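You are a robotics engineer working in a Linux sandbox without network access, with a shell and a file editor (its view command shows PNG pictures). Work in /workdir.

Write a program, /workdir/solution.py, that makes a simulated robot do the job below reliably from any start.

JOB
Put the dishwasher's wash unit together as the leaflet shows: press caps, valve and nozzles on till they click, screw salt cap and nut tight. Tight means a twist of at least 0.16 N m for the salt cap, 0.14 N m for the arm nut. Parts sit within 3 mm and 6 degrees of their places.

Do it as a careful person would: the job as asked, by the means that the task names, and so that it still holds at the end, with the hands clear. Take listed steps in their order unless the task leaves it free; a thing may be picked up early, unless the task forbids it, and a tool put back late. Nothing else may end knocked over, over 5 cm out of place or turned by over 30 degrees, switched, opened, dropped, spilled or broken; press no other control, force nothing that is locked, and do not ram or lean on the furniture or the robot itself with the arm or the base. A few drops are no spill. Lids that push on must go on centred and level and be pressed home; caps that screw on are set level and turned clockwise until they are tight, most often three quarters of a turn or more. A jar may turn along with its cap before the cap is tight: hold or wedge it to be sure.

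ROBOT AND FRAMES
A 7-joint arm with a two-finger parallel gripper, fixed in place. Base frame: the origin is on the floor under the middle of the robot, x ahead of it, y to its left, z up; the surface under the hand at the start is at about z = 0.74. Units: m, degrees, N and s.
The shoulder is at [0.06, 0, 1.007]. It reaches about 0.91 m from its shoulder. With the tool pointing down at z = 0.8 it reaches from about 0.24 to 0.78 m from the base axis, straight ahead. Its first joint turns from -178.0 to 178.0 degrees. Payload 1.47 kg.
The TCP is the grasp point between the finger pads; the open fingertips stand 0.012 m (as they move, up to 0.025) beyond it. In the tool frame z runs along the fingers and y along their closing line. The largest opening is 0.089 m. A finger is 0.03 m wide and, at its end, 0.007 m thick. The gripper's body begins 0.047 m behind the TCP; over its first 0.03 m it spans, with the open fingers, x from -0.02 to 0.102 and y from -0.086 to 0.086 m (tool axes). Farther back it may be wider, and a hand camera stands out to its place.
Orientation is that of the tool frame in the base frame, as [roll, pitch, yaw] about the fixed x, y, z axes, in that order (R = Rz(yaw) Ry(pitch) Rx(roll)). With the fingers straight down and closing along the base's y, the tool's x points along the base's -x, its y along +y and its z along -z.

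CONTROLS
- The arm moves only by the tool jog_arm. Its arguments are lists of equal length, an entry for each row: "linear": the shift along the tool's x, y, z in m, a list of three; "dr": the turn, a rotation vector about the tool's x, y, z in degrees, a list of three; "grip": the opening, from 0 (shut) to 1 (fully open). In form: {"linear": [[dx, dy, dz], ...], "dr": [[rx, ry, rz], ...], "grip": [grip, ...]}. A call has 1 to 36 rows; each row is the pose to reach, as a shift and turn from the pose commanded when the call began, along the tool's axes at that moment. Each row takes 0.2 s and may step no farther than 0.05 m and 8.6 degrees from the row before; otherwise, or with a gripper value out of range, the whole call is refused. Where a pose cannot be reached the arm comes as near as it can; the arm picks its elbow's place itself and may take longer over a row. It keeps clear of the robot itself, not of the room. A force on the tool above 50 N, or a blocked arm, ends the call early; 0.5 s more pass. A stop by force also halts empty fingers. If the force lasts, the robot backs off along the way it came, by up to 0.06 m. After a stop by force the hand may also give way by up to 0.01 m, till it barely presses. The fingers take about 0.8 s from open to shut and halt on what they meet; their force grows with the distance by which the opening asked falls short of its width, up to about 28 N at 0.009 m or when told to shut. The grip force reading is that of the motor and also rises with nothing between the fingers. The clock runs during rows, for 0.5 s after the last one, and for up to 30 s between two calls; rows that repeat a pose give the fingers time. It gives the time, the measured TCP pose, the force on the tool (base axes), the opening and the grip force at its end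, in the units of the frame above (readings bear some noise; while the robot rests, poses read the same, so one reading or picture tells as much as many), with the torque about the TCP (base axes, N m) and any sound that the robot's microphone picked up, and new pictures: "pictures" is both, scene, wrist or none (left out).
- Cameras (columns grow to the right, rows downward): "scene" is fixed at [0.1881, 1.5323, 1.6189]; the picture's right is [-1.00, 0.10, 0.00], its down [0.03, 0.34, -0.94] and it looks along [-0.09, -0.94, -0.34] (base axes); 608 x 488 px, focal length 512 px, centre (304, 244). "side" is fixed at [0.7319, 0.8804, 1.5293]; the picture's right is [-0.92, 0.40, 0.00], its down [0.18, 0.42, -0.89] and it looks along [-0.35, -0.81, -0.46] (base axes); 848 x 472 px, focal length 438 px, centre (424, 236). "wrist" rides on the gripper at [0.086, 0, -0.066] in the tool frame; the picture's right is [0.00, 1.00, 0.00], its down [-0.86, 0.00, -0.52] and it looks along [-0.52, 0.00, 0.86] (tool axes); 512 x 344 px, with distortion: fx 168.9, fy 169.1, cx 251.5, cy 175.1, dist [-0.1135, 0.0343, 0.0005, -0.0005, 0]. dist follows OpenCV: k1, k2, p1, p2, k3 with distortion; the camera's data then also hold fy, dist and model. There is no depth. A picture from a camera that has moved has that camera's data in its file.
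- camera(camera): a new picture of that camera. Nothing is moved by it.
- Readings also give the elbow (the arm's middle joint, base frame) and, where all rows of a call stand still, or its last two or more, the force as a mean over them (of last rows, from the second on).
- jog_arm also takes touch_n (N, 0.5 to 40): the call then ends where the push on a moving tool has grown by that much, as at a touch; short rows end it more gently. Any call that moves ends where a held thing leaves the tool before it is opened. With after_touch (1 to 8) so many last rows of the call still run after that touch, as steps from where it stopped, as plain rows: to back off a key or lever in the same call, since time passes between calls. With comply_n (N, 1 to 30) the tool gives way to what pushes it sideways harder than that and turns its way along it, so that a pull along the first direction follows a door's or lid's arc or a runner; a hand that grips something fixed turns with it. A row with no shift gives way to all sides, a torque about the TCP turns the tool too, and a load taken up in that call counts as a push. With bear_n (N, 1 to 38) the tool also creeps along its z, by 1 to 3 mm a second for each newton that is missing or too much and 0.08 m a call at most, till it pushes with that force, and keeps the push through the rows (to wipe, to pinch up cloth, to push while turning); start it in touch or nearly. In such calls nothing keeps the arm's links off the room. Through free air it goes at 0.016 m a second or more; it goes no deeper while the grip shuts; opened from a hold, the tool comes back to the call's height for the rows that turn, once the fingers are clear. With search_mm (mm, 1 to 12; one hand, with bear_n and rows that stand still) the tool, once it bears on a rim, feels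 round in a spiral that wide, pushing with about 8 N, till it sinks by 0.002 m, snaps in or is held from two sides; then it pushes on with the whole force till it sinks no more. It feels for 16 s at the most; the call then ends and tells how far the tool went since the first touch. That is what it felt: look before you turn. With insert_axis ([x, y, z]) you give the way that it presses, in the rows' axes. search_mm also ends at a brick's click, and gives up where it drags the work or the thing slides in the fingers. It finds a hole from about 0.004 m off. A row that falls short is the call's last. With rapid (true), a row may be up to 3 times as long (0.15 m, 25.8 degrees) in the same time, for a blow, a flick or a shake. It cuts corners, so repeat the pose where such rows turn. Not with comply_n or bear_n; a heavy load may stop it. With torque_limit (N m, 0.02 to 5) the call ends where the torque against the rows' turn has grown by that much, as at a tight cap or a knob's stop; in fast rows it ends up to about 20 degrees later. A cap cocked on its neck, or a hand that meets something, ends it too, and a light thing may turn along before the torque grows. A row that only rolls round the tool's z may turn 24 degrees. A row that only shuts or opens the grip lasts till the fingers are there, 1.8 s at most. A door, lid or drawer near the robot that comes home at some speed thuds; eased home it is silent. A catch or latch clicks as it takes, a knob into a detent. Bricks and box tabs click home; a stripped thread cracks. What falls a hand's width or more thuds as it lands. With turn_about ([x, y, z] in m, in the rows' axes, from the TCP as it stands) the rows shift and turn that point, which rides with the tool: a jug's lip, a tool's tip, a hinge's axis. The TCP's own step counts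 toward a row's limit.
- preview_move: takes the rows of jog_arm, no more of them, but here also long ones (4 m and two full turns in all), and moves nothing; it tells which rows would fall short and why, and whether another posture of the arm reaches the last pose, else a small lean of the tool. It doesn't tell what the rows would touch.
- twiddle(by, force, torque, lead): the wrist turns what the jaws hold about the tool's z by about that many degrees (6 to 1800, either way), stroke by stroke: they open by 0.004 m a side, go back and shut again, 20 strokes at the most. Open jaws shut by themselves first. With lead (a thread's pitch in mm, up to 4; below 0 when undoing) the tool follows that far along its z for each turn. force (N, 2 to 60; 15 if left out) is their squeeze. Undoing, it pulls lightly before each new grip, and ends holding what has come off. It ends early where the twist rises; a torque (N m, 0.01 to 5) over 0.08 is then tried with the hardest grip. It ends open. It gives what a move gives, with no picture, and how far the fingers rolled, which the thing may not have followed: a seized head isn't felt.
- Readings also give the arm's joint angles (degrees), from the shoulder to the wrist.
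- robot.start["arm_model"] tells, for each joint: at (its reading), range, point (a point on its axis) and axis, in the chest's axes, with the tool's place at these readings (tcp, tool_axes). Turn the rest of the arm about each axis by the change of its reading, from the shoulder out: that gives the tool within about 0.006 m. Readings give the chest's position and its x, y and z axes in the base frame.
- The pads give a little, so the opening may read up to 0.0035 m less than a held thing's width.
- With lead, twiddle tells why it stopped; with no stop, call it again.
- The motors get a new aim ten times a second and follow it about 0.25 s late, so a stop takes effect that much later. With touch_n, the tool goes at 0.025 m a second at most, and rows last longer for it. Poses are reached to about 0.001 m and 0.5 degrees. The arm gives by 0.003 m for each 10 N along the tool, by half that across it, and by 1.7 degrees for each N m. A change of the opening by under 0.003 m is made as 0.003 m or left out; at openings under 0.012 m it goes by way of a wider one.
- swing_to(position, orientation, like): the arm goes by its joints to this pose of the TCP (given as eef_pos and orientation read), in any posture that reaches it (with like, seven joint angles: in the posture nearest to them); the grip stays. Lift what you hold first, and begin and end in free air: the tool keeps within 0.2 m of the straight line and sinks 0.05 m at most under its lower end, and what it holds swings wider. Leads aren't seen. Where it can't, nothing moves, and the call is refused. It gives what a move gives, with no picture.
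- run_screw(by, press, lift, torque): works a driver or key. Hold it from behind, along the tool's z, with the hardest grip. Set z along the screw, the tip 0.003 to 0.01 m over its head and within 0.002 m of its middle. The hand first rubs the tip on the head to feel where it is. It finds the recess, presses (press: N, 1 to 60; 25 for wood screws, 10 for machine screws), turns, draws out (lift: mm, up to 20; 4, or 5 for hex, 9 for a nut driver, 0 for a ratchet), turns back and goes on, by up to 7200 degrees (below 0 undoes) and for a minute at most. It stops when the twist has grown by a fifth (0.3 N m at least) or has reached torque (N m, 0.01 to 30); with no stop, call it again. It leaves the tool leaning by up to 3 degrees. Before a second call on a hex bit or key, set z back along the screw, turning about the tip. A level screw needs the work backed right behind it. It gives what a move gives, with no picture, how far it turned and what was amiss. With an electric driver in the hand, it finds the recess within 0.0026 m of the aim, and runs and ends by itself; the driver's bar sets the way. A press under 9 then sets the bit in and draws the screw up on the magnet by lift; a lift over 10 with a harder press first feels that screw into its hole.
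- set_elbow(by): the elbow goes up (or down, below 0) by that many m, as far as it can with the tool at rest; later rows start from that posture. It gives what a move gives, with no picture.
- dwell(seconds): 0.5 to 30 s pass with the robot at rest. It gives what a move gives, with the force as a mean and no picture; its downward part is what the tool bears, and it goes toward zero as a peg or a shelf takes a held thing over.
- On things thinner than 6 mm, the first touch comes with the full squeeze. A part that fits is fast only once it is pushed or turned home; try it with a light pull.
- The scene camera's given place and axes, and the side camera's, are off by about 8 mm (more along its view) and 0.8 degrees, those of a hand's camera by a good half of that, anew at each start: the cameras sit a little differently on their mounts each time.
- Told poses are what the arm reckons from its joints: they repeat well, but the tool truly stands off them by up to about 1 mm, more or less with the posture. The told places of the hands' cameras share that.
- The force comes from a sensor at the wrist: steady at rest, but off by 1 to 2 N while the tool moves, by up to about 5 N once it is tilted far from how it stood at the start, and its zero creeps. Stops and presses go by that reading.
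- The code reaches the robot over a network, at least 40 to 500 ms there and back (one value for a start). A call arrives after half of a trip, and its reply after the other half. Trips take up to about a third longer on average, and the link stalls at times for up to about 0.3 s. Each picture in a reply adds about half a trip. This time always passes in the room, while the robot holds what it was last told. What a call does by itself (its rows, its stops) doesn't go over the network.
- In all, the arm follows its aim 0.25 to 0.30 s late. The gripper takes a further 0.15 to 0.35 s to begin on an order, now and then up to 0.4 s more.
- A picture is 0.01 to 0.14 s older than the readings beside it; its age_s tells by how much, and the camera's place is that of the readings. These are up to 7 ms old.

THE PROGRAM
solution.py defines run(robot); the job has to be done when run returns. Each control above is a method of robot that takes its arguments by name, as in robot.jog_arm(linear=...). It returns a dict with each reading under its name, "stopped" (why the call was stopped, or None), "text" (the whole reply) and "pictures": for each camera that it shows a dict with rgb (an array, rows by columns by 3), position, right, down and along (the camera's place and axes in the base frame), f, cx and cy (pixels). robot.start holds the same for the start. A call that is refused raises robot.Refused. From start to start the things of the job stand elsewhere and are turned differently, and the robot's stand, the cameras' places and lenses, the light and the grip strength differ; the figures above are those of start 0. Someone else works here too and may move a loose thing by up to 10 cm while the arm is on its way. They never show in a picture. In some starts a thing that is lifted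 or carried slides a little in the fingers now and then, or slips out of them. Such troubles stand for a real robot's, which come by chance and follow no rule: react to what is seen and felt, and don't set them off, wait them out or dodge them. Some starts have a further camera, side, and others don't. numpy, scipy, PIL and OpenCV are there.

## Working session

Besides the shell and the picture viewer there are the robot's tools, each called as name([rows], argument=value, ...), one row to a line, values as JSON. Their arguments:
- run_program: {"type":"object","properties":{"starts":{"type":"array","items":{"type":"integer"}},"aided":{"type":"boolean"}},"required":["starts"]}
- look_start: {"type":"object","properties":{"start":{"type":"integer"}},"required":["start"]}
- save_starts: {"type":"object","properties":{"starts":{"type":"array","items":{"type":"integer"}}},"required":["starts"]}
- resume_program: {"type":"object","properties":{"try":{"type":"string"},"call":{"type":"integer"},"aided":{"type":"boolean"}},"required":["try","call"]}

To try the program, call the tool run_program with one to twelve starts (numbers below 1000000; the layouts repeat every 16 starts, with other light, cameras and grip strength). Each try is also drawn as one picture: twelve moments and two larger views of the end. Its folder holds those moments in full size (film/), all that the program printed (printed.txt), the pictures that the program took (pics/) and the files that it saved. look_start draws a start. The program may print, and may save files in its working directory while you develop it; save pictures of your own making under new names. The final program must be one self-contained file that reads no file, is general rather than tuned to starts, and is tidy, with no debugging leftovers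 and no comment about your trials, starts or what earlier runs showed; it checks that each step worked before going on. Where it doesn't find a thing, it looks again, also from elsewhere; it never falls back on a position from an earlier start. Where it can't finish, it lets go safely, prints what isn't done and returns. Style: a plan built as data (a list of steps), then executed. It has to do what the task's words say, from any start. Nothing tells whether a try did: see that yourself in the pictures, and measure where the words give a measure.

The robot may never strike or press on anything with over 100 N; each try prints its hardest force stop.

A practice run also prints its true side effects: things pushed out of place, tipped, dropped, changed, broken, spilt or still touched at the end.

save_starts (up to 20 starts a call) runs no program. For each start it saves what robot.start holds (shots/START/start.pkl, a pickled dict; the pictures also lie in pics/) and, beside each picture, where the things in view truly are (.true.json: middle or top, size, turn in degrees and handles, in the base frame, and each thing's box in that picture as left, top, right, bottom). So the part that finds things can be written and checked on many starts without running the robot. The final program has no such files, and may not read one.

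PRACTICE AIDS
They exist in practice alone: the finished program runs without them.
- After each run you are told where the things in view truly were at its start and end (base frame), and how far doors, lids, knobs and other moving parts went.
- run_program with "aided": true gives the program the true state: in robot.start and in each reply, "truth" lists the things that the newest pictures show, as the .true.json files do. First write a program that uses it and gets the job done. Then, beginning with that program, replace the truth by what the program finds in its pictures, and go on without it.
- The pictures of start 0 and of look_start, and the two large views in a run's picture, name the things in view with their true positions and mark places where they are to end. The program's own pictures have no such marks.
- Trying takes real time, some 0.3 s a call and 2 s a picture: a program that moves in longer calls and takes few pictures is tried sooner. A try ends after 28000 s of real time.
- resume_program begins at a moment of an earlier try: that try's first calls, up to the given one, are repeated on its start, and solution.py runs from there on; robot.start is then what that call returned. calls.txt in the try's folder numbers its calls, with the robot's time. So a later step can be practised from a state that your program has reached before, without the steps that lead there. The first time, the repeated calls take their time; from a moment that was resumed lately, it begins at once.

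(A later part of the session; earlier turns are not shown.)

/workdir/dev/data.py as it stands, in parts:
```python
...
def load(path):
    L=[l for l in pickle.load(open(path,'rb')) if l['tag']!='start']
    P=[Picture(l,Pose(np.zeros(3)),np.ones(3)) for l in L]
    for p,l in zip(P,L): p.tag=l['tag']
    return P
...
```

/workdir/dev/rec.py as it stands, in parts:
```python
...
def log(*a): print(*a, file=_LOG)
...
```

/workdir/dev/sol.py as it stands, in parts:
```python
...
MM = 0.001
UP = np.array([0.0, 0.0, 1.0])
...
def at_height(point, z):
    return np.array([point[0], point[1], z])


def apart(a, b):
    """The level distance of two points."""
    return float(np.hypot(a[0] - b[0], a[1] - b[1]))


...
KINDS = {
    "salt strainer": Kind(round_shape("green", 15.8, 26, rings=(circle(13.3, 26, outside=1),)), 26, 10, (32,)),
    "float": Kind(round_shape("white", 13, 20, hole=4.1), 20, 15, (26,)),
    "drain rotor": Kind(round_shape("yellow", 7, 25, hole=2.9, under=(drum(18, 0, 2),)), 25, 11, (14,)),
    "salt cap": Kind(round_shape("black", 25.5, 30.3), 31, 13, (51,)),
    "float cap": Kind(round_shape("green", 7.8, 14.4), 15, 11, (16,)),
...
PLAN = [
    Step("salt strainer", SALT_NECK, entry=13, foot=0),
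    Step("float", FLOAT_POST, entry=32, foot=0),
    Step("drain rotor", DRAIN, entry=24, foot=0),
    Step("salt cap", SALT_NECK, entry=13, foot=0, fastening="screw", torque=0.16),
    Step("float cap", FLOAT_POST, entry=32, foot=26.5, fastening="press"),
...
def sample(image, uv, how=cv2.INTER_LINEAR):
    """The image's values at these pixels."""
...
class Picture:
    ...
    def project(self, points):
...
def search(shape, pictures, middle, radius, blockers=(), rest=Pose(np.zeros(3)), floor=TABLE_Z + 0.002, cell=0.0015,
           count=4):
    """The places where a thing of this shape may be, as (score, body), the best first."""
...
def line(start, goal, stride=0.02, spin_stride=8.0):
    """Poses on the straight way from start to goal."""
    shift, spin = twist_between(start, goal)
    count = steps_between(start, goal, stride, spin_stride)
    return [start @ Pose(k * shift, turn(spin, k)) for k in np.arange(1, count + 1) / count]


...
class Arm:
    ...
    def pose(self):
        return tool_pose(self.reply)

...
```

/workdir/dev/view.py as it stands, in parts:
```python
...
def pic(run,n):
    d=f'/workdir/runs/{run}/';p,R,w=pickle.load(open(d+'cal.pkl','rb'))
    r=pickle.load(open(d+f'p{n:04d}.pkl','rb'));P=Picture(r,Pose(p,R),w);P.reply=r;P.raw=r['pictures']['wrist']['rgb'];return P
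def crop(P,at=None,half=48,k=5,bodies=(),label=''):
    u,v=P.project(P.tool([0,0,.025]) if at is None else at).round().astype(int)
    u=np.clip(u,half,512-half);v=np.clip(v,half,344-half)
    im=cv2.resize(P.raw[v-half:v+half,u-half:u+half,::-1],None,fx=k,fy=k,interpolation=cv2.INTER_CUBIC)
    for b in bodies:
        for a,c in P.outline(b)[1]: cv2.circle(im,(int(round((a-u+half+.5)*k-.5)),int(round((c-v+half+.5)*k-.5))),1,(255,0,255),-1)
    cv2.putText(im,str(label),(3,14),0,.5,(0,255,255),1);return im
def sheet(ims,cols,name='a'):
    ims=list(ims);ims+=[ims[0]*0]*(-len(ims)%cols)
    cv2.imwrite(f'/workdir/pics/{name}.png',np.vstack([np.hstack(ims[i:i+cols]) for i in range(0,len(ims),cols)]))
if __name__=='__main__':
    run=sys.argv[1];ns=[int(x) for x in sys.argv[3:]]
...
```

```bash
cd /workdir && for s in 2 8 9 10 12; do echo "--- $s"; awk '/===== salt cap/{f=1} /===== float cap/{exit} f{print}' runs/008_start$s/log.txt | grep -v '^  #' | grep -E 'probe|stroke|nudge|twiddle|check|TROUBLE|TIGHT|in hand' | cut -c1-100 | tr -s ' '; done; cat runs/008_start3/printed.txt | head -5; ls runs/008_start3 | grep -v '^p0' | tr '\n' ' '
```

```text
--- 2
 in hand [-3.58 0.02 38.71] roll 0 tilt 15
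 in hand [ 0.03 -0.01 40.1 ] roll 0 tilt 0
 probe [0. 0.] foot [ 0.27 -0.11 8.21] True
 stroke 24 192 F [-0.3 0. -0.1] T 0.05 foot [ 0.12 -0.09 6.22]
 stroke 24 383 F [-3.9 -1.2 3.2] T 0.05 foot [-0.43 -0.09 4.12]
 stroke 24 520 F [-0.4 0.3 0.2] T -0.11 foot [ 0.23 -0.21 2.42]
 nudge F [-0.2 -0.3 -0.1] T 0.18 28.7
 nudge F [-0.4 -0.4 -0.1] T 0.21 25.8
 nudge F [-0.6 -0.5 -0.2] T 0.26 22.7
 check [ 0.83 -0.19 1.61] -0.0 0.85 88 0.86
--- 8
 in hand [-3.25 0.82 37.3 ] roll 0 tilt 10
 in hand [ 0.19 -0.73 40.6 ] roll 0 tilt 0
 probe [0. 0.] foot [-0.16 -0.36 11.51] True
 probe [0.1 0.2] foot [ 0.67 1.55 12.91] True
 probe [0.1 0.2] foot [-0.39 -0.44 5.81] True
 stroke 24 192 F [ 0.2 0.2 -0.7] T -0.01 foot [-0.06 -0.26 3.91]
 stroke 24 384 F [-1. -1.6 2.1] T -0.03 foot [-0.29 -0.09 1.81]
 stroke 24 518 F [-0.2 0.5 0.4] T -0.12 foot [-0.49 -0.15 -0.49]
 nudge F [ 0.1 0.3 -0.6] T 0.13 43.2
 nudge F [ 0.4 -0.1 -0.3] T 0.15 40.3
 nudge F [ 0.8 -0.5 -0.3] T 0.19 37.2
 nudge F [ 0.2 0. -0.6] T 0.23 34.5
 nudge F [ 0.6 0. -0.2] T 0.27 31.3
 check [0.86 0.76 1.62] 0.0 0.93 87 0.81
--- 9
 in hand [-2.45 -1.26 42.91] roll -15 tilt 10
 probe [0. 0.] foot [-0.37 -0.05 7.62] True
 stroke 11 88 F [ 1.2 -1.2 2.1] T 0.02 foot [ 0.23 -0.48 6.55]
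 stroke 12 184 F [-0.3 -0.3 -0.5] T 0.03 foot [-0.55 -0.6 4.12]
 stroke 12 280 F [-2.6 -4. 2.4] T 0.01 foot [-1.04 -0.87 3.12]
 stroke 12 376 F [0.3 0.2 2.2] T 0.02 foot [-1.04 -1.06 1.32]
 stroke 12 472 F [0.4 0. 2.1] T -0.01 foot [-1.18 -0.9 -0.17]
 stroke 12 526 F [ 1.2 -0.7 0.2] T -0.21 foot [-0.83 -1.41 -1.08]
 nudge F [ 0.7 -0.9 -0.7] T 0.23 50.0
 nudge F [ 0.1 -0.8 -0.5] T 0.21 47.0
 nudge F [-0.2 -1.3 -0.6] T 0.27 44.0
 check [0.33 0.47 0.86] -0.0 0.88 86 0.81
--- 10
 in hand [-1. -0.12 39.8 ] roll 0 tilt 0
 probe [0. 0.] foot [-0.26 0.54 14.26] True
 probe [ 0. -0.1] foot [ 1.2 -0.74 14.76] True
 probe [ 0. -0.1] foot [-0.76 0.57 7.66] True
 stroke 24 192 F [ 0.4 -0.7 0.3] T 0.0 foot [-0.39 0.94 5.76]
 stroke 24 384 F [-0.2 2.2 0.8] T 0.02 foot [-0.97 0.6 3.27]
 stroke 24 521 F [-0.2 -0.8 0. ] T -0.16 foot [-0.38 0.72 0.86]
 nudge F [-0.3 -1.8 1.5] T 0.15 41.1
 nudge F [ 0.5 -1.3 2.6] T 0.18 37.9
 nudge F [ 0.5 -1.6 2.5] T 0.23 35.0
 nudge F [ 0.6 -1.5 2.5] T 0.27 32.1
 check [0.57 0.22 0.69] -0.0 0.89 87 0.84
--- 12
 in hand [-6.25 0.15 38.26] roll 0 tilt 20
 in hand [ 0.59 0.06 40.2 ] roll -15 tilt 0
 probe [0. 0.] foot [-0.63 0.44 14.24] True
 probe [0. 0.] foot [-0.3 -0.14 8.54] True
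 stroke 24 192 F [ 0.6 0.3 -0.5] T -0.03 foot [ 0.66 -0.24 6.54]
 stroke 24 384 F [-2.8 0.6 2.4] T 0.01 foot [-0.34 0.45 4.34]
 stroke 24 519 F [ 0.8 0.4 -0.6] T -0.17 foot [ 0.1 -0.09 2.44]
 nudge F [ 0.8 0. -0.8] T 0.12 23.1
 nudge F [ 0.8 -0.4 -0.8] T 0.16 20.3
 nudge F [ 0.9 -0.4 -0.8] T 0.2 17.2
 nudge F [ 1.1 -0.6 -0.8] T 0.22 14.3
 nudge F [ 0.7 -0.8 -0.6] T 0.27 11.3
 check [ 1.5 -0.12 0.66] -0.0 0.95 88 0.83
bench.pkl cal.pkl calls.txt film film.png log.txt p1001.pkl p1003.pkl pics printed.txt solution.py 
```

```bash
cd /workdir && cat > dev/heights.py <<'E'
import re,sys,glob
from collections import defaultdict
out=defaultdict(list)
for d in sorted(glob.glob(f'/workdir/runs/{sys.argv[1]}_start*'),key=lambda s:int(s.split('start')[1])):
    cur=None
    for l in open(d+'/log.txt'):
        if l.startswith('====='): cur=l[6:].split('(')[0].strip(); out[cur].append([d.split('start')[1]+':'])
        m=re.match(r'\s+(probe \[.*?\] foot|deeper|check) \[(.*?)\]',l)
        if m and cur:
            z=float(m[2].split()[2]); out[cur][-1].append({'p':'','d':'d','c':'c'}[m[1][0]]+f'{z:.1f}')
for k,v in out.items():
    if any(n in k for n in sys.argv[2:]):
        print('==',k); print(' | '.join(' '.join(x if len(x)<14 else x[:9]+['..']+x[-3:]) for x in v))
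E
python dev/heights.py 008 strainer float rotor cover filter sieve tower ring "spray"
```

```text
== salt strainer
2: 1.5 d1.5 d1.5 c2.0 | 3: 3.4 d-0.3 c1.3 | 8: -2.5 c2.9 | 9: 0.3 c3.3 | 10: 11.6 13.0 8.6 d0.9 c1.7 | 11: 10.0 d-1.2 c0.2 | 12: 1.4 c0.9 | 14: 1.8 d1.8 d1.8 c-2.5 | 15: 13.5 1.7 d1.7 d1.7 c2.2 | 16: 1.2 c2.3
== float
2: 34.1 1.6 d1.6 d1.6 c0.4 | 3: -0.5 c0.5 | 8: 30.4 -1.2 c0.5 | 9: -0.0 c0.5 | 10: 0.5 c0.6 | 11: 31.1 -1.1 c1.0 | 12: 1.8 d1.8 d1.7 c0.4 | 14: 1.5 c0.2 | 15: 34.0 1.7 d1.7 d1.7 c1.6 | 16: 34.3 34.3 2.0 d2.0 d2.0 c0.2
== drain rotor
2: 1.6 d1.6 d1.6 c2.7 | 3: 17.8 d17.5 d17.5 c1.8 | 8: 17.1 d17.0 d16.4 c1.9 | 9: 0.2 c-0.6 | 10: 18.7 d18.5 d18.5 c2.7 | 11: -0.8 c1.4 | 12: 20.4 d20.1 d20.2 c3.7 | 14: 0.9 c2.4 | 15: 1.6 d1.6 d1.6 c2.3 | 16: 18.8 d18.7 d18.6 c0.7
== float cap
2: 33.1 28.7 d28.7 d28.7 c-1.2 | 3: 32.6 32.1 32.3 32.6 33.4 32.3 32.5 31.1 .. 33.0 27.2 c-1.4 | 8: 30.6 25.8 c-1.4 | 9: 31.9 32.7 32.2 27.1 c-2.3 | 10: 32.6 33.7 32.8 28.0 d27.9 c-1.7 | 11: 31.5 31.1 31.7 28.7 d26.6 c-2.6 | 12: 33.9 29.3 30.6 32.1 33.3 34.2 34.2 34.3 .. 35.9 34.5 35.2 | 14: 28.8 d28.8 d28.8 c-0.7 | 15: 34.2 33.0 34.0 34.0 35.4 33.1 34.5 34.3 .. d28.7 d28.7 c-1.4 | 16: 32.7 27.6 c-0.6
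== drain cover
2: 2.5 d2.3 d2.3 c-1.3 | 3: -0.2 c-1.4 | 8: 0.1 c-1.2 | 9: 10.2 1.8 d1.8 d1.8 c-0.9 | 10: 1.8 d1.8 d1.7 c-1.5 | 11: 0.2 c-1.1 | 12: 11.8 3.1 d3.1 d3.1 c-1.4 | 14: 3.1 d3.1 d3.1 c-1.6 | 15: 12.7 3.1 d3.0 d3.0 c-0.5 | 16: 0.0 c-1.4
== fine filter
2: 8.4 d7.2 d6.7 c4.1 | 3: 11.0 5.9 d5.8 d5.5 c1.4 | 8: -1.1 c0.6 | 9: 0.4 c1.2 | 10: 11.1 12.2 12.0 11.1 4.9 d0.7 c1.0 | 11: 9.7 -0.7 c0.5 | 12: 12.0 12.4 11.3 12.0 11.2 11.7 11.1 12.1 .. 10.6 11.6 11.8 | 14: 8.3 d7.8 d7.5 c2.8 | 15: 11.1 10.7 12.8 5.5 d3.3 d3.2 c2.0 | 16: 6.9 d5.0 d4.1 c4.2
== sump sieve
2: 1.9 c-0.6 | 3: 4.5 -0.3 c-2.7 | 8: 4.2 4.0 -0.9 c2.6 | 9: 5.4 4.7 4.8 4.8 5.1 4.9 4.9 4.7 .. 4.9 -0.1 c2.2 | 10: -0.5 c3.2 | 11: 3.9 3.8 4.2 3.9 3.7 3.5 c-1.9 | 12: 1.5 c-0.8 | 14: 6.5 7.1 6.9 2.2 c-2.8 | 15: 6.7 6.3 6.9 1.7 c-2.1 | 16: 1.1 c-0.8
== coarse filter
2: 8.1 d4.1 d4.1 c0.3 | 3: 8.4 d7.8 d7.5 c5.5 | 8: 2.1 c0.8 | 9: 2.7 c-0.0 | 10: 3.1 c-0.0 | 11: 2.3 c0.8 | 12: 1.8 c0.4 | 14: 9.8 d9.4 d9.3 c5.8 | 15: 5.3 d3.9 d3.9 c-0.2 | 16: 7.0 d6.0 d5.8 c1.1
== feed tower
2: 1.3 c-4.1 | 3: 66.1 d-0.4 c-3.2 | 8: 65.1 d65.2 d-1.0 c-2.8 | 9: | 10: 35.9 d1.1 c-3.1 | 11: -0.9 c-5.7 | 12: 68.1 d2.5 d2.5 c-3.9 | 14: 2.0 d2.0 d2.0 c-2.2 | 15: 1.8 d1.8 d1.8 c-4.8 | 16: 20.2 d1.8 d1.8 c-2.1
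== bearing ring
2: 66.2 d43.6 d43.6 c0.9 | 3: 42.0 c0.0 | 8: 65.2 d65.6 d65.5 c-1.4 | 10: 67.4 d43.2 c-0.3 | 11: 41.4 c-0.7 | 12: 42.2 c1.3 | 14: 43.6 d43.6 d43.7 c0.8 | 15: 68.4 d43.9 d43.9 c0.6 | 16: 43.6 d43.6 d43.6 c-0.2
== spray arm
2: 53.7 d53.7 d53.7 c1.1 | 3: 66.4 d66.3 d66.4 c-0.7 | 8: 51.1 c-0.2 | 10: 53.2 c0.1 | 11: 51.2 c0.7 | 12: 54.3 d54.3 d54.3 c0.2 | 14: 54.9 d54.9 d54.9 c0.9 | 15: 53.5 c-0.2 | 16: 53.7 d53.7 d53.7 c0.2
```

```bash
cd /workdir; for s in 2 3 8 9 10 11 12 14 15 16; do echo -n "$s: "; grep '^base' runs/008_start$s/log.txt | cut -c1-30 | tr '\n' ' '; grep '^   base' runs/008_start$s/log.txt | sed 's/.*\[//; s/\].*//' | awk '{s+=$3; if(NR<=12) printf "%.1f ", s}'; echo; done; for s in 3 10 16; do grep -B5 -A1 'fingers met' runs/008_start$s/log.txt | sed 's/the force on the tool changed.*//; s/jog_arm//' | cut -c1-150; done
```

```text
2: base [437.08 351.65 738.6 ] -1 0.2 -0.3 -0.2 0.2 -0.0 0.1 -0.1 0.0 0.2 0.1 0.2 -0.0 
3: base [405.3  397.13 740.51] 11 -0.1 0.2 -0.2 0.6 -0.0 0.1 0.1 -0.1 0.3 0.1 -0.3 -0.1 
8: base [405.49 294.45 741.02] 43 0.2 0.3 0.4 0.1 0.3 0.2 0.1 0.6 0.2 0.1 -0.3 -0.1 
9: base [474.01 490.59 739.71] 46 -0.0 0.1 0.3 -0.2 0.4 -0.1 -0.2 0.1 0.3 0.4 0.4 -0.1 
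10: base [459.85 387.81 739.47] 30 -0.3 -0.2 0.1 -0.2 -0.1 0.1 -0.4 0.3 0.3 0.2 -0.5 -0.4 
11: base [427.5  435.95 740.57] 37 0.7 0.5 0.3 -0.4 0.4 0.3 0.4 0.6 0.5 0.5 0.6 0.2 
12: base [444.25 308.04 738.32] -1 0.1 -0.1 -0.2 0.1 -0.2 -0.5 -0.2 -0.2 -0.4 -0.4 -0.2 -0.3 
14: base [370.71 305.31 738.04] -4 0.3 0.2 0.8 -0.3 0.2 0.3 0.1 0.3 0.6 0.3 -0.2 0.1 
15: base [398.04 349.41 738.18] -1 0.1 0.1 0.2 0.3 0.0 0.1 0.2 0.3 0.3 0.2 -0.3 0.7 
16: base [ 508.78 -147.95  738.45] 0.2 -0.1 -0.3 0.2 -0.1 -0.2 0.3 -0.3 -0.0 -0.1 0.1 0.2 
  #62 t163  6  p[220.2, 490.1, 829.1] F[0.8, -0.3, 0.8] Tz-0.01 w41.0/0 j3,7 24,8
  #63 picture
   nadir [-0.14  0.25  0.38] 1.0
  #64 t166  8  p[247.5, 573.3, 796.5] F[0.3, -0.1, 0.7] Tz0.00 w35.3/0 j3,7 21,10
  #65 t167  6 {'touch_n': 4} p[247.0, 572.8, 786.6] F[0.3, -0.4, 1.5] Tz0.01 w35.3/0 j3,7 20,10 stopped in row 5: 
   TROUBLE the fingers met something beside the float
  #66 picture
--
  #69 t172  6  p[220.6, 491.4, 827.4] F[0.3, 0.2, 1.2] Tz0.00 w44.5/0 j3,7 24,8
  #70 picture
   nadir [-0.07  0.05  0.45] 1.0
  #71 t175  8  p[246.8, 574.2, 795.2] F[0.4, -0.4, 0.6] Tz0.00 w35.3/0 j3,7 21,11
  #72 t176  6 {'touch_n': 4} p[247.3, 574.3, 786.0] F[0.4, -0.3, 1.3] Tz0.00 w35.3/0 j3,7 21,11 stopped in row 5: 
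   TROUBLE the fingers met something beside the float
  #73 picture
  #137 t311  13  p[225.7, 497.5, 819.1] F[0.1, -0.5, -0.3] Tz0.00 w40.0/0 j3,7 17,-40
  #138 picture
   nadir [-0.28  0.06 -1.8 ] 1.0
  #139 t313  9  p[186.4, 574.8, 807.0] F[0.1, 0.0, -0.7] Tz0.00 w64.9/0 j3,7 9,4
  #140 t315  8 {'touch_n': 4} p[186.1, 574.4, 786.8] F[-0.4, -0.2, 0.9] Tz-0.01 w64.9/0 j3,7 9,5 stopped in row 8: 
   TROUBLE the fingers met something beside the drain cover
  #141 picture
  #63 t174  8  p[350.4, 60.4, 828.0] F[-0.2, -0.4, 0.0] Tz0.01 w41.2/0 j3,7 27,-12
  #64 picture
   nadir [-0.21  0.27 -0.64] 0.98
  #65 t178  8  p[434.8, 78.8, 795.9] F[-0.4, -0.4, -0.1] Tz0.01 w35.2/0 j3,7 30,2
  #66 t179  6 {'touch_n': 4} p[435.8, 77.7, 788.6] F[-0.5, -0.7, 0.7] Tz0.02 w35.2/0 j3,7 29,3 stopped in row 4: 
   TROUBLE the fingers met something beside the float
  #67 picture
```

```bash
cd /workdir && awk '/===== blue nozzle \(-77/{f=1} f{print}' runs/008_start3/log.txt | grep -E '=====|top met|press|CLICK|check|deeper|arm \[|heard|TROUBLE' | sed 's/jog_arm//'| cut -c1-130 | head -60; for s in 14 15; do echo "-- $s"; grep -E '=====|^   base|TROUBLE' runs/008_start$s/log.txt | tail -14 | cut -c1-80; done
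```

```text
===== blue nozzle (-77, 0)
   arm [-0.47 -0.22 -0.4 ] -1.47 0.68 173
   TROUBLE the blue nozzle does not go onto its seat
   arm [-0.45  0.22 -0.33] -1.76 0.68 173
   TROUBLE the blue nozzle does not go onto its seat
   arm [ 0.59  0.13 -0.77] -2.81 0.23 179
   TROUBLE the blue nozzle does not go onto its seat
===== blue nozzle (77, 0)
   arm [-0.11 -0.32  0.14] -6.46 0.85 204
   TROUBLE the blue nozzle does not go onto its seat
   arm [ 0.98  0.01 -0.42] -4.39 0.43 180
   TROUBLE the blue nozzle does not go onto its seat
   arm [ 1.27 -0.15 -0.91] -5.99 0.35 202
   TROUBLE the blue nozzle does not go onto its seat
===== orange nozzle (-109, 0)
   arm [ 0.63  0.02 -1.01] -8.58 0.33 147
   deeper [ 0.71  0.28 70.84]
   deeper [ 0.25  0.32 70.94]
  #954 t2146  1  p[439.7, 292.2, 879.9] F[0.1, -0.2, -0.7] Tz-0.02 w24.7/0 j3,7 17,4 heard: thud
   top met [-1.01  0.62 -5.04]
   press 10 F [-0.19 -0.14  0.2 ] radial 0.2 give -0.6 -1.11 moved [-1.71  0.12 -3.84]
   press 18 F [ 0.06 -0.01  0.13] radial -0.0 give -0.34 -1.33 moved [-1.91 -1.28 -9.04]
   press 26 F [ 0.5  -0.17  3.  ] radial -0.3 give -0.11 0.82 moved [ -3.21  -2.18 -14.14]
   press 33 F [-0.12 -0.77 12.44] radial 0.6 give 2.37 6.62 moved [ -2.61  -2.28 -16.74]
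   press 39 F [-1.17 -1.97 21.66] radial 2.1 give 4.44 12.65 moved [ -2.51  -2.18 -18.14]
   press 44 F [-1.89 -2.94 29.63] radial 3.3 give 6.07 17.81 moved [ -2.51  -2.48 -19.24]
   NO CLICK
   check [ 0.88 -0.99 -1.3 ] 0.0 0.63 27 0.0
===== orange nozzle (109, 0)
   arm [ 0.25  0.4  -0.66] -10.94 0.79 159
   deeper [ 0.75  0.39 70.45]
   deeper [ 0.72  0.35 70.26]
  #989 t2203  1  p[375.9, 499.2, 877.8] F[0.1, -0.3, -1.0] Tz-0.02 w24.7/0 j3,7 17,21 heard: thud, thud
   top met [-0.79 -0.63 -5.29]
   press 10 F [-0.05  0.19  0.54] radial -0.1 give -0.16 -0.81 moved [-0.89 -0.43 -3.49]
   press 18 F [ 0.14 -0.15  0.11] radial 0.1 give -0.9 -1.22 moved [-1.69 -2.23 -8.79]
   press 26 F [-0.16  1.32  3.34] radial -1.0 give -0.29 0.63 moved [ -2.69  -3.03 -14.19]
   press 33 F [-0.35 -0.01 10.99] radial 0.2 give 1.96 6.64 moved [ -2.29  -2.93 -16.49]
   press 39 F [-0.53 -0.69 19.72] radial 0.9 give 3.84 13.18 moved [ -2.49  -2.93 -17.79]
   press 44 F [-0.5  -0.39 26.3 ] radial 0.6 give 5.5 18.78 moved [ -2.59  -3.03 -18.99]
   NO CLICK
   check [-0.35  0.05 -1.37] 0.0 0.44 27 0.0
   arm [-0.28  0.26  0.47] -8.55 0.7 171
-- 14
===== feed tower (0, 0)
   base [-0.05  0.05 -0.23] 0.01 0.93 163
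===== bearing ring (0, 0)
   base [ 0.08 -0.04  0.08] -0.01 0.99 137
===== spray arm (0, 0)
   base [-0.24  0.11 -0.39] 0.0 1.0 128
===== arm nut (0, 0)
   base [0.03 0.2  0.22] -0.02 0.98 115
   TROUBLE the arm nut does not go onto its seat
   base [-0.75  0.29  0.01] 0.02 0.52 115
   TROUBLE the base is not where it was
   base [-0.51  0.21  0.01] -0.02 0.52 115
   TROUBLE the base is not where it was
   base [ 1.2   2.63 -0.87] 0.95 0.41 156
-- 15
===== feed tower (0, 0)
   base [ 0.11 -0.34 -0.68] -0.03 0.93 169
===== bearing ring (0, 0)
   base [-0.1   0.25 -0.08] 0.04 0.99 140
===== spray arm (0, 0)
   base [-0.07 -0.03  0.23] 0.03 1.0 119
===== arm nut (0, 0)
   base [ 0.3  -0.15 -0.24] 0.01 1.0 126
   TROUBLE the arm nut does not go onto its seat
   base [-0.49 -0.04 -0.18] 0.12 1.0 127
   TROUBLE the arm nut does not go onto its seat
   base [-0.91 -0.1  -0.02] 0.07 0.99 139
   TROUBLE the arm nut does not go onto its seat
   base [-4.55 -5.35  0.43] 0.03 0.91 167
```

```bash
cd /workdir/dev && sed -n '/#62 t163/,/seen/p' ../runs/008_start3/log.txt | sed 's/the force on the tool changed.*//; s/jog_arm//' | cut -c1-150 | tail -14; python -c "
from view import *
ims=[]
for run,n in (('008_start3',63),('008_start3',66),('008_start3',73),('008_start10',138),('008_start10',141),('008_start16',64),('008_start16',67)):
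    P=pic(run,n); ims.append(cv2.putText(cv2.resize(P.raw[40:280,106:406,::-1],None,fx=1.5,fy=1.5,interpolation=cv2.INTER_CUBIC),run+' '+str(n),(3,14),0,.5,(0,255,255),1))
sheet(ims,4)"
```

```text
  #72 t176  6 {'touch_n': 4} p[247.3, 574.3, 786.0] F[0.4, -0.3, 1.3] Tz0.00 w35.3/0 j3,7 21,11 stopped in row 5: 
   TROUBLE the fingers met something beside the float
  #73 picture
  #74 t178  1  p[247.2, 574.3, 786.0] F[0.4, -0.3, 0.9] Tz0.00 w44.5/0 j3,7 20,11
  #75 t179  4  p[247.4, 574.4, 836.5] F[0.2, -0.1, 0.7] Tz0.00 w44.5/0 j3,7 22,10
  #76 t182  6  p[219.6, 490.8, 828.7] F[0.3, -0.3, 0.8] Tz0.00 w44.5/0 j3,7 24,9
  #77 picture
   nadir [-0.04 -0.35  0.85] 1.0
  #78 t184  8  p[246.9, 573.7, 795.4] F[0.3, -0.2, 0.7] Tz-0.01 w35.3/0 j3,7 21,11
  #79 t186  6 {'touch_n': 4} p[246.9, 573.6, 773.1] F[0.3, 0.0, 0.6] Tz-0.01 w35.3/0 j3,7 20,11
  #80 t188  1  p[246.6, 573.8, 773.4] F[0.4, -0.1, 1.0] Tz-0.01 w25.8/28 j3,7 20,11
   in hand [-0.21  0.18 29.4 ] roll 0 tilt 0
  #81 picture
   seen -0.13 -0.9 0.83 46 0.0
```

View /workdir/pics/a.png

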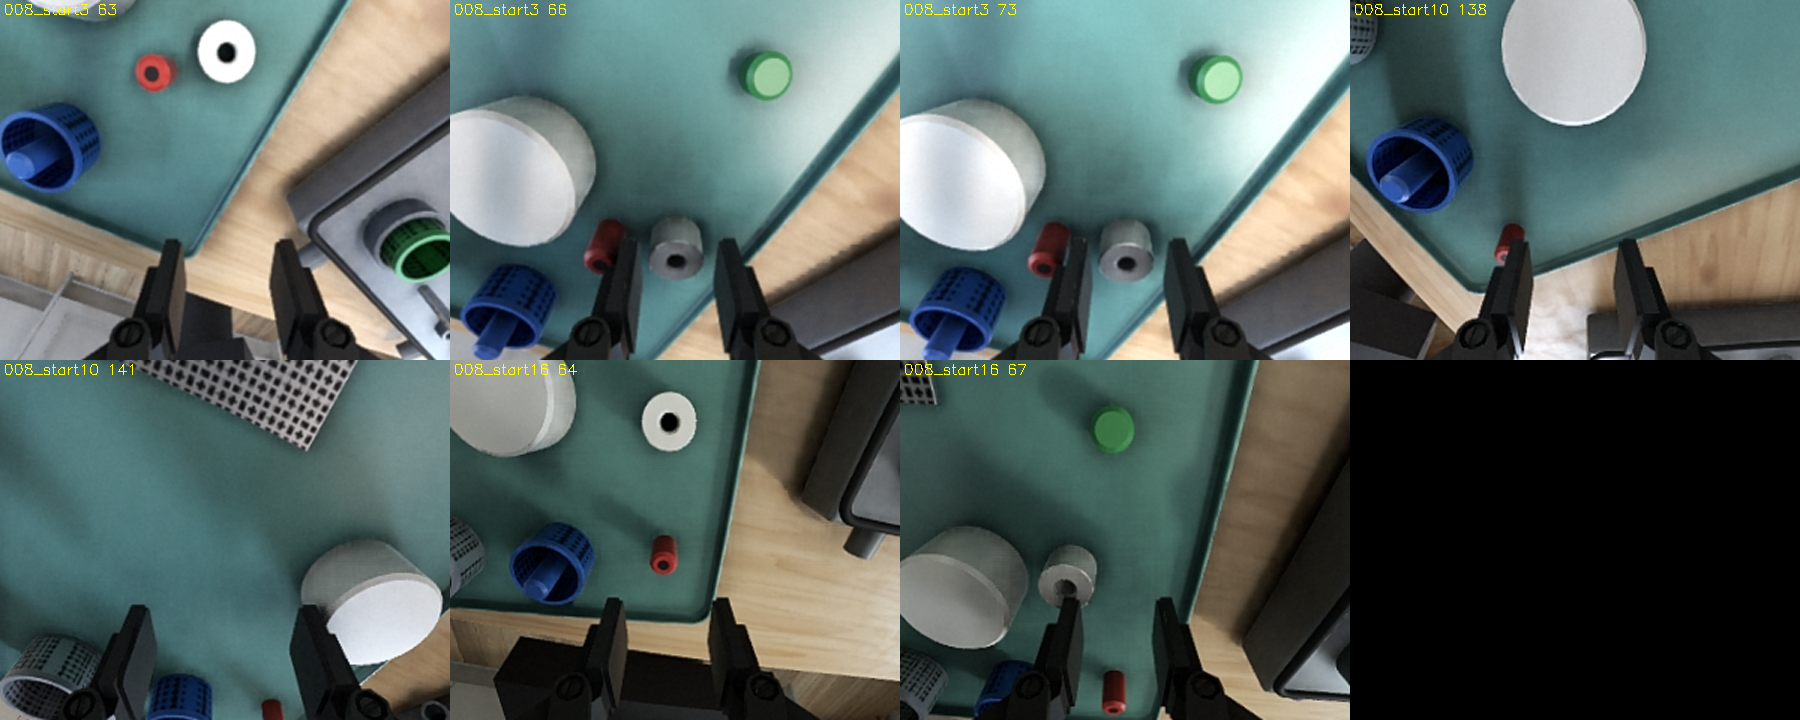

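```bash
cd /workdir && grep -B6 -A14 'left the tool' runs/008_start9/log.txt | sed 's/the force on the tool changed.*//; s/jog_arm//' | cut -c1-190 | head -24; cd dev; python -c "
from data import *
b=pickle.load(open('../runs/008_start3/bench.pkl','rb'))
for s,p in zip(PLAN,b['parts']):
    if s.part in('float','check valve'): print(s.part,p[0])
import json
for f in ('scene','side','wrist'):
    try:
        for t in json.load(open(f'../shots/3/pics/000_{f}.true.json'))['things']:
            if t['name'] in('float','check valve'): print(t['name'],t['centre'])
    except Exception as e: pass
"; cd ..; grep -h -E '=====|nadir' runs/008_start*/log.txt | awk '/=====/{n=$2" "$3} /nadir/{a[n]=a[n]" "$NF} END{for(k in a)print k":"a[k]}' | cut -c1-200
```

```text
  #325 t652  10  p[154.8, 797.6, 797.1] F[0.0, -0.1, 0.0] Tz0.01 w39.6/0 j3,7 3,51
  #326 t654  6 {'touch_n': 4} p[154.5, 798.4, 775.3] F[0.3, 0.2, 0.3] Tz0.02 w39.6/0 j3,7 2,52
  #327 t655  1  p[154.4, 798.5, 775.8] F[0.1, 0.4, 1.4] Tz0.04 w30.0/28 j3,7 2,52
   in hand [-5.16  0.48 34.25] roll -28 tilt 32
  #328 picture
   seen -0.4 0.8 0.94 69 1.0
  #329 t657  12  p[155.0, 792.9, 859.3] F[0.4, -0.2, -0.3] Tz0.05 w0.0/20 j3,7 4,49 stopped in row 6: the held thing left the tool; the commanded pose is now the measured one
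   TROUBLE the arm did not get there (stopped in row 6: the held thing left the tool; the commanded pose is now the measured one)
  #330 picture
  #331 t659  1  p[154.7, 792.8, 858.9] F[0.5, -0.2, -0.1] Tz0.05 w10.0/0 j3,7 4,49
  #332 t660  4  p[154.5, 792.5, 908.8] F[0.0, -0.2, 0.3] Tz0.03 w10.0/0 j3,7 5,46
  #333 t666  24  p[517.3, 117.4, 898.7] F[-0.1, -0.3, 0.3] Tz0.03 w10.0/0 j3,7 -6,0
  #334 picture
  #335 t668  7  p[655.9, 175.0, 898.7] F[0.0, -0.3, 0.4] Tz0.02 w10.0/0 j3,7 -4,-2
  #336 picture
  #337 t670  7  p[597.7, 309.2, 898.3] F[0.1, -0.2, 0.0] Tz0.01 w10.0/0 j3,7 2,1
  #338 picture
  #339 t672  7  p[461.2, 248.5, 898.1] F[0.3, -0.1, 0.5] Tz0.02 w10.0/0 j3,7 3,-1
  #340 picture
  #341 t678  14  p[197.7, 567.0, 897.9] F[0.3, 0.1, 0.1] Tz0.03 w10.0/0 j3,7 20,7
  #342 picture
  #343 t680  7  p[216.0, 715.2, 898.1] F[0.1, -0.2, 0.1] Tz0.01 w10.0/0 j3,7 17,8
float [0.25 0.57 0.74]
check valve [0.2  0.52 0.74]
float [0.246, 0.574, 0.754]
check valve [0.194, 0.52, 0.757]
float [0.246, 0.574, 0.754]
check valve [0.194, 0.52, 0.757]
float [0.246, 0.574, 0.754]
check valve [0.194, 0.52, 0.757]
check valve: 0.88 0.94 0.91 0.91 1.0 0.89 1.0 1.0 1.0 1.0 1.0 1.0 1.0 1.0 1.0 0.91 0.97 1.0 1.0 1.0 1.0 0.97 0.97 0.97 0.83 0.8 0.83 0.89 0.94
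salt cap: 0.9 0.83 0.6 0.92 0.89 0.82 0.77 0.9 0.92 0.91 0.83 0.83 0.71 0.49 0.61 0.94 0.58 0.0 0.79
sump sieve: 0.96 1.0 1.0 0.74 0.64 0.8 0.87 0.99 0.82 0.83 0.72 1.0 0.96 0.88 0.99 0.93
fine filter: 0.94 0.97 0.94 0.99 0.98 0.93 0.97 0.9 0.88 0.88 0.95 0.95
float cap: 0.9 0.95 0.95 1.0 0.65 0.95 0.95 0.9 0.95 0.95 0.95 0.95 0.95
arm nut: 0.66 0.66 0.63 0.96 0.95 0.33 0.82 0.84 0.93 0.96 0.99 0.98 0.98 0.98 0.55 0.61 0.57 0.56 0.47 0.59 0.44 0.5 0.5 0.68 0.75
bearing ring: 0.85 0.83 0.85 0.73 0.81 0.81 0.79 0.67 0.88
drain cover: 1.0 0.0 1.0 1.0 1.0 1.0 1.0 1.0 1.0 1.0 1.0 1.0
blue nozzle: 0.9 0.9 0.94 0.92 0.79 0.34 0.67 0.79 0.78 0.31 0.77 0.3 0.73 0.3 0.77 0.8 0.82 0.63 0.71 0.78 0.0 0.95 0.95 0.95 0.95
float (30,: 1.0 1.0 1.0 1.0 1.0 0.98 0.0 0.96 1.0 1.0 1.0 1.0 1.0 1.0
feed tower: 0.77 0.0 0.6 0.8 0.7 0.67 0.79 0.73 0.53 0.56 0.87 0.48 0.49 0.45 0.43 0.44 0.44 0.42 0.41 0.43
drain rotor: 1.0 0.96 0.99 1.0 1.0 0.95 1.0 1.0 0.99 0.99 0.9
spray arm: 0.69 0.68 0.82 0.68 0.67 0.67 0.69 0.83 0.67
coarse filter: 1.0 1.0 1.0 1.0 1.0 1.0 1.0 1.0 1.0 1.0
orange nozzle: 0.95 0.95 0.69 0.34 0.73 0.95 0.95
salt strainer: 0.73 0.65 0.6 0.72 0.6 0.71 0.65 0.71 0.71 0.68 0.59 0.57 0.66 0.73
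```

```bash
cd /workdir && cat dev/mock.py; grep -h -E '=====|seen' runs/008_start*/log.txt | awk '/=====/{n=$2" "$3;p=""} /seen/{if(p!=""){d=$2-p; a[n]=a[n] sprintf(" %.1f",d); p=""} else p=$2} END{for(k in a)print k":"a[k]}' | cut -c1-170; head -8 runs/008_start4/log.txt | cut -c1-400
```

```text
import sys,pickle,time,os,glob
os.makedirs('/tmp/mock',exist_ok=True);os.chdir('/tmp/mock')
sys.path.insert(0,'/workdir')
import solution as S
from solution import *
class Fake:
    class Refused(Exception):pass
    def __init__(s):
        s.pose=Pose(np.array([.45,.2,1.0]),tool_axes(30));s.w=.0888;s.t=0;s.start=s.reply();s.width=0;s.minreach=-1
    def reply(s,**k):
        return {'time':s.t,'eef_pos':s.pose.p.tolist(),'orientation':Rotation.from_matrix(s.pose.R).as_euler('xyz',degrees=True).tolist(),'wrist_force':[0,0,0.],'wrist_torque':[0,0,0.],'grip_width':s.w,'grip_force':0,'joint angles':[0]*7,'text':'','stopped':None,**k}
    def jog_arm(s,linear,dr,grip,**o):
        assert 1<=len(linear)<=36
        a=s.pose;prev=a
        for l,r in zip(linear,dr):
            p=a@Pose(np.array(l),turn(r,1));sh,sp=twist_between(prev,p)
            assert np.linalg.norm(sh)<=.05 and np.linalg.norm(sp)<=8.6,(sh,sp)
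            if overreach(p)>.006 or abs(wrist_turn(p))>160: print('   UNREACH',overreach(p),wrist_turn(p))
            prev=p
        s.pose=prev;s.w=max(grip[-1]*.0888,s.width if grip[-1]==0 else 0);s.t+=.2*len(linear)+.7
        if 'torque_limit' in o: return s.reply(stopped='x',text='')
        r=s.reply(text='heard: snap');r['wrist_torque']=[0,0,s.t*.1];return r
    def twiddle(s,**k): return s.reply(stopped='x')
def patch(fake,d):
    def survey(s):
        B=s.bench;B.base=Body(BASE,Pose(*d['base']));B.leaflet=Body(LEAFLET,Pose(*d['leaflet']));B.trays=[Body(TRAY,Pose(*t)) for t in d['trays']]
        for p,x in zip(B.parts,d['parts']):p.body=Body(p.kind.shape,Pose(*x))
    S.Looker.survey=survey;S.Looker.picture=lambda s:None
    def look_at(s,part,facing): s.view_from(part.body.pose.p+UP*(.11+part.kind.top*MM),facing=facing);return True
    S.Looker.look_at=look_at;S.Looker.track_base=lambda s,p:True;S.Handler.see_load=lambda s,p:0;S.Fitter.check=lambda s,p:0
    if not hasattr(S.Handler,'_c'): S.Handler._c=S.Handler.close_on
    def close_on(s,part,pose,grasp):
        fake.width=grasp.width;S.Handler._c(s,part,pose,grasp)
        gap=s.bench.room(part).shaft(pose@grasp.tool,hand_shape(grasp.width+PLAY),.04);tilt=180-grasp.tool.lean
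        if gap<.004 or tilt>1 or abs(grasp.tool.p[0])>.002: print(f'   {part.name} gap {gap*1e3:.1f} tilt {tilt:.0f} x {grasp.tool.p[0]*1e3:.0f};',end='')
    S.Handler.close_on=close_on
S.log=lambda *a:print('\n',*a) if 'TROUBLE' in str(a[0]) or 'Traceback' in str(a[0]) else None
for s in sys.argv[1:]:
    f=Fake();patch(f,pickle.load(open(f'/workdir/dev/benches/{s}.pkl','rb')));t=time.time();print('layout',s,end='');S._run(f);print('\n  sim',round(f.t),'cpu',round(time.time()-t))
check valve: -0.2 -0.0 -0.6 -0.0 -0.5 0.4 -0.7 0.3 -0.1 -0.1 -0.3 -0.4 -0.3 -0.4 -0.4 -0.4 -0.7 -0.8 -0.1 -0.4 0.2 0.7 0.7 0.7 -0.3 0.4 0.1 -0.3 -0.0
salt cap: -0.7 -0.3 -0.5 -0.2 1.0 0.2 -0.1 0.0 0.3 0.3
sump sieve: 1.1 2.4 -0.4 1.2 -0.3 0.2 0.9 0.4 0.3 -0.5 -0.5
fine filter: 0.7 -0.0 0.1 0.3 -0.4 -0.4 -0.2 -0.2 0.2 0.7 1.5 0.2
float cap: -0.3 0.4 -0.4 -0.1 0.9 -0.4 -0.2 -0.3 -0.2 0.9 0.0 -0.1
arm nut: -0.6 -0.3 -0.8 -0.4 0.1 -0.3 0.1 0.8 1.1 0.9 1.1 1.4 1.0 -0.5 -0.6 -0.8 0.4 0.1 -0.9 -0.7
bearing ring: -0.7 -0.2 -2.3 -0.7 -0.5 0.1 -0.6 -0.9 -0.3
drain cover: -0.6 0.0 0.5 -0.0 -0.3 -0.2 -0.3 0.3 0.0 -1.2
blue nozzle: -0.1 -0.1 -1.0 0.1 -0.0 0.0 0.2 -0.1 -0.4 0.2 -0.1 -0.2 -0.5 0.2 -0.3 -0.1 0.0 0.6 0.4 0.4
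float (30,: 0.1 -0.0 -0.7 -0.3 0.2 -0.3 -0.0 -0.5 0.3 -0.3
feed tower: -0.0 -0.2 -0.6 -0.3 0.1 -0.0 -0.4 -0.5 0.2
drain rotor: 0.3 0.6 0.2 -0.8 -0.1 0.8 0.8 0.0 0.1 0.1
spray arm: 0.6 0.3 0.2 0.5 0.1 0.4 0.2 -0.4 0.4
coarse filter: 0.7 1.0 0.5 0.1 0.4 0.1 0.1 1.1 0.4 0.5
orange nozzle: -0.1 0.5 -0.3 0.3 0.1 0.2
salt strainer: -0.1 0.2 -0.2 -0.1 -0.2 0.1 -0.0 0.5 -0.7 0.5
  #1 t1 jog_arm 3  p[409.9, -24.1, 1100.4] F[-0.1, 0.2, 0.1] Tz0.00 w88.7/0 j3,7 -48,-149
  #2 t4 jog_arm 26  p[458.4, -27.3, 1099.8] F[-0.4, 0.2, 0.2] Tz0.02 w88.7/0 j3,7 -32,-175 out of reach, approached as far as the arm can: row 9 (row 9: the arm would meet the robot's body; short by 0.005 m and 6.0 degrees)
Traceback (most recent call last):
  File "solution.py", line 1439, in run
    try: _run(r)
         ~~~~^^^
  File "solution.py", line 1392, in run
    fitter.survey()
```

```bash
cd /workdir/dev && cat > low.py <<'E'
from view import *
import re,glob
ims=[]
for d in sorted(glob.glob('/workdir/runs/008_start*')):
    L=open(d+'/log.txt').read().split('\n');cur=None;seen=set()
    for i,l in enumerate(L):
        if l.startswith('====='): cur=l[6:].split('(')[0].strip()
        m=re.match(r'   nadir \[(.*)\] (.*)',l)
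        if m and 0.01<float(m[2])<0.6 and cur not in seen:
            seen.add(cur);n=int(re.search(r'#(\d+)',L[i-1])[1]);P=pic(d.split('/')[-1],n)
            at=P.camera.p-UP*.11
            ims.append(crop(P,at,half=50,k=3,label=f'{d[-2:]} {n} {cur} {m[2]}'))
sheet(ims,6)
E
python low.py
```

```text
(no output)
```

View /workdir/pics/a.png

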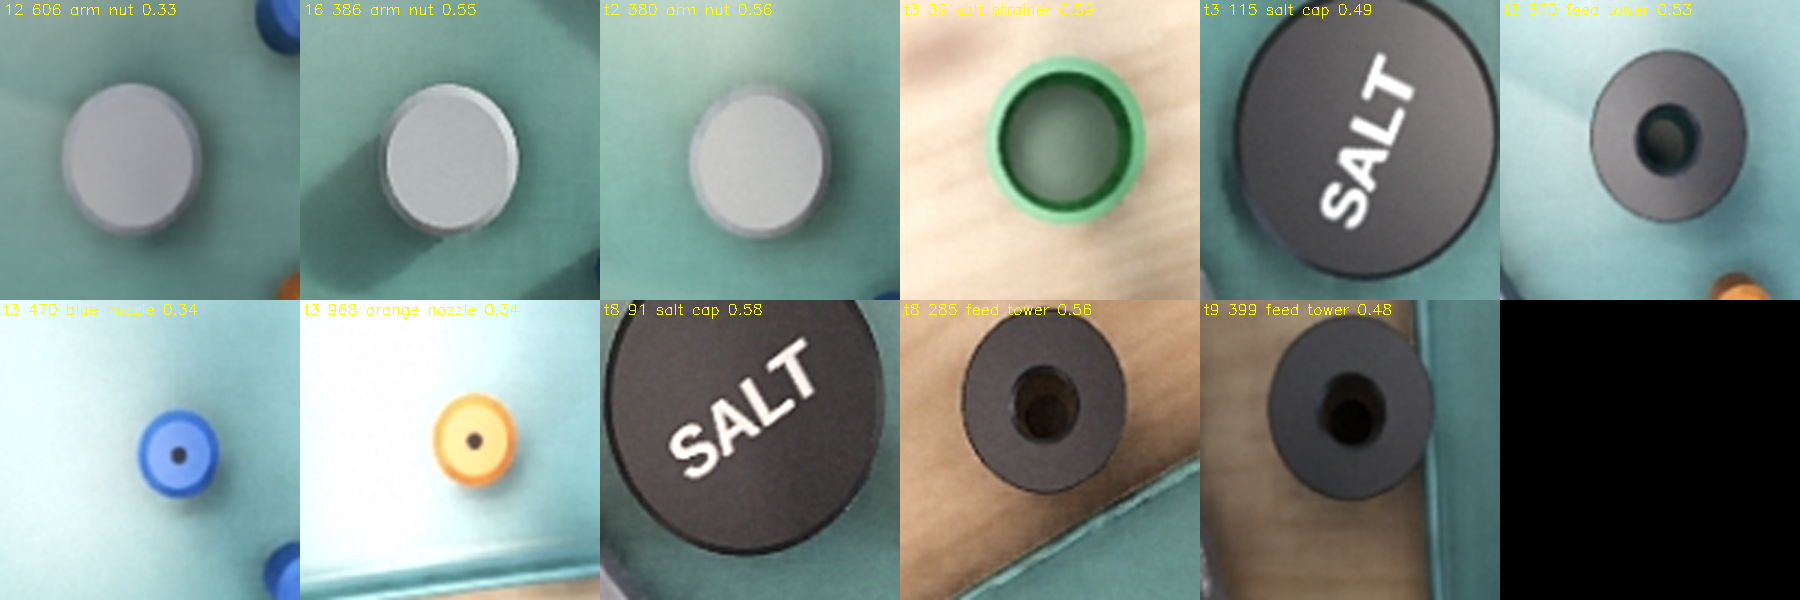

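```bash
cd /workdir/dev && cat > nadirs.py <<'E'
from view import *
import re,glob
def nadirs(batch='008',most=1):
    for d in sorted(glob.glob(f'/workdir/runs/{batch}_start*')):
        L=open(d+'/log.txt').read().split('\n');cur=None;seen={}
        for i,l in enumerate(L):
            if l.startswith('====='): cur=l[6:].split('(')[0].strip()
            m=re.match(r'   nadir \[(.*)\] (.*)',l)
            if m and float(m[2])>.01 and seen.get(cur,0)<most:
                seen[cur]=seen.get(cur,0)+1;n=int(re.search(r'#(\d+)',L[i-1])[1]);yield d.split('/')[-1],n,cur,pic(d.split('/')[-1],n)
if __name__=='__main__':
    from collections import defaultdict
    prof=defaultdict(list);A=np.linspace(0,2*np.pi,72,endpoint=False);D=np.c_[np.cos(A),np.sin(A),0*A]
    for run,n,name,P in nadirs():
        K=KINDS[name]
        if K.shape.period: continue
        f=search(K.shape,[P],P.camera.p,.06,floor=.744,count=1)
        if not f: continue
        b=f[0][1]
        if apart(b.pose.p,P.camera.p)>.012: continue
        z=pickle.load(open(f'/workdir/runs/{run}/bench.pkl','rb'))['base'][0][2]+.004
        if abs(P.camera.p[2]-.11-K.top*MM-.740)<.002: z-=.004
        rs=np.arange(0,32,.1)*MM;best=None
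        for dx in np.arange(-1,1.1,.25):
            for dy in np.arange(-1,1.1,.25):
                c=at_height(b.pose.p+[dx*MM,dy*MM,0],z+K.top*MM)
                v=np.log(sample(P.image,P.project(c+rs[:,None,None]*D),cv2.INTER_CUBIC)+20)
                g=np.sqrt((np.gradient(v,axis=0)**2).mean(2));g[rs>(K.widths[0]/2+2.5)*MM+.02*(len(K.shape.drums)>1)]=0
                s=(g.mean(1)**4).sum()
                if best is None or s>best[0]: best=(s,g.mean(1),dx,dy)
        prof[name].append(best[1]);print(name[:9],run[9:],best[2:],end='; ') if max(abs(best[2]),abs(best[3]))>.4 else 0
    ims=[]
    for name,ps in prof.items():
        im=np.full((170,660,3),255,np.uint8)
        for r in range(33): cv2.line(im,(r*20,20),(r*20,170),(220,220,220));cv2.putText(im,str(r),(r*20-4,18),0,.3,(0,0,0))
        for p in ps: cv2.polylines(im,[np.c_[np.arange(len(p))*2,168-p/p.max()*140].astype(np.int32)],False,(200,80,0))
        cv2.putText(im,name,(500,50),0,.5,(0,0,255));ims.append(im)
    sheet(ims,2)
E
python nadirs.py
```

```text
arm nut 10 (np.float64(0.0), np.float64(1.0)); coarse fi 11 (np.float64(0.0), np.float64(-0.75)); coarse fi 12 (np.float64(0.5), np.float64(0.5)); feed towe 12 (np.float64(0.25), np.float64(0.5)); coarse fi 14 (np.float64(0.0), np.float64(0.5)); arm nut 14 (np.float64(1.0), np.float64(0.25)); feed towe 15 (np.float64(0.25), np.float64(0.5)); float cap 16 (np.float64(0.75), np.float64(1.0)); float cap 2 (np.float64(1.0), np.float64(0.0)); feed towe 2 (np.float64(0.0), np.float64(0.5)); arm nut 2 (np.float64(0.5), np.float64(-1.0)); salt cap 3 (np.float64(-0.5), np.float64(0.75)); float cap 3 (np.float64(-1.0), np.float64(0.25)); coarse fi 3 (np.float64(-0.5), np.float64(0.0)); arm nut 3 (np.float64(0.5), np.float64(-0.75)); salt stra 8 (np.float64(1.0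), np.float64(-0.5)); float 8 (np.float64(-0.25), np.float64(-0.5)); float cap 8 (np.float64(0.25), np.float64(1.0)); fine filt 8 (np.float64(-0.25), np.float64(-1.0)); check val 8 (np.float64(0.25), np.float64(0.5)); arm nut 8 (np.float64(-0.75), np.float64(0.75)); blue nozz 8 (np.float64(0.5), np.float64(0.0)); orange no 8 (np.float64(0.5), np.float64(0.0)); salt cap 9 (np.float64(-0.75), np.float64(0.25)); float cap 9 (np.float64(-0.5), np.float64(0.25)); check val 9 (np.float64(0.0), np.float64(0.5)); feed towe 9 (np.float64(0.5), np.float64(0.0)); 
```

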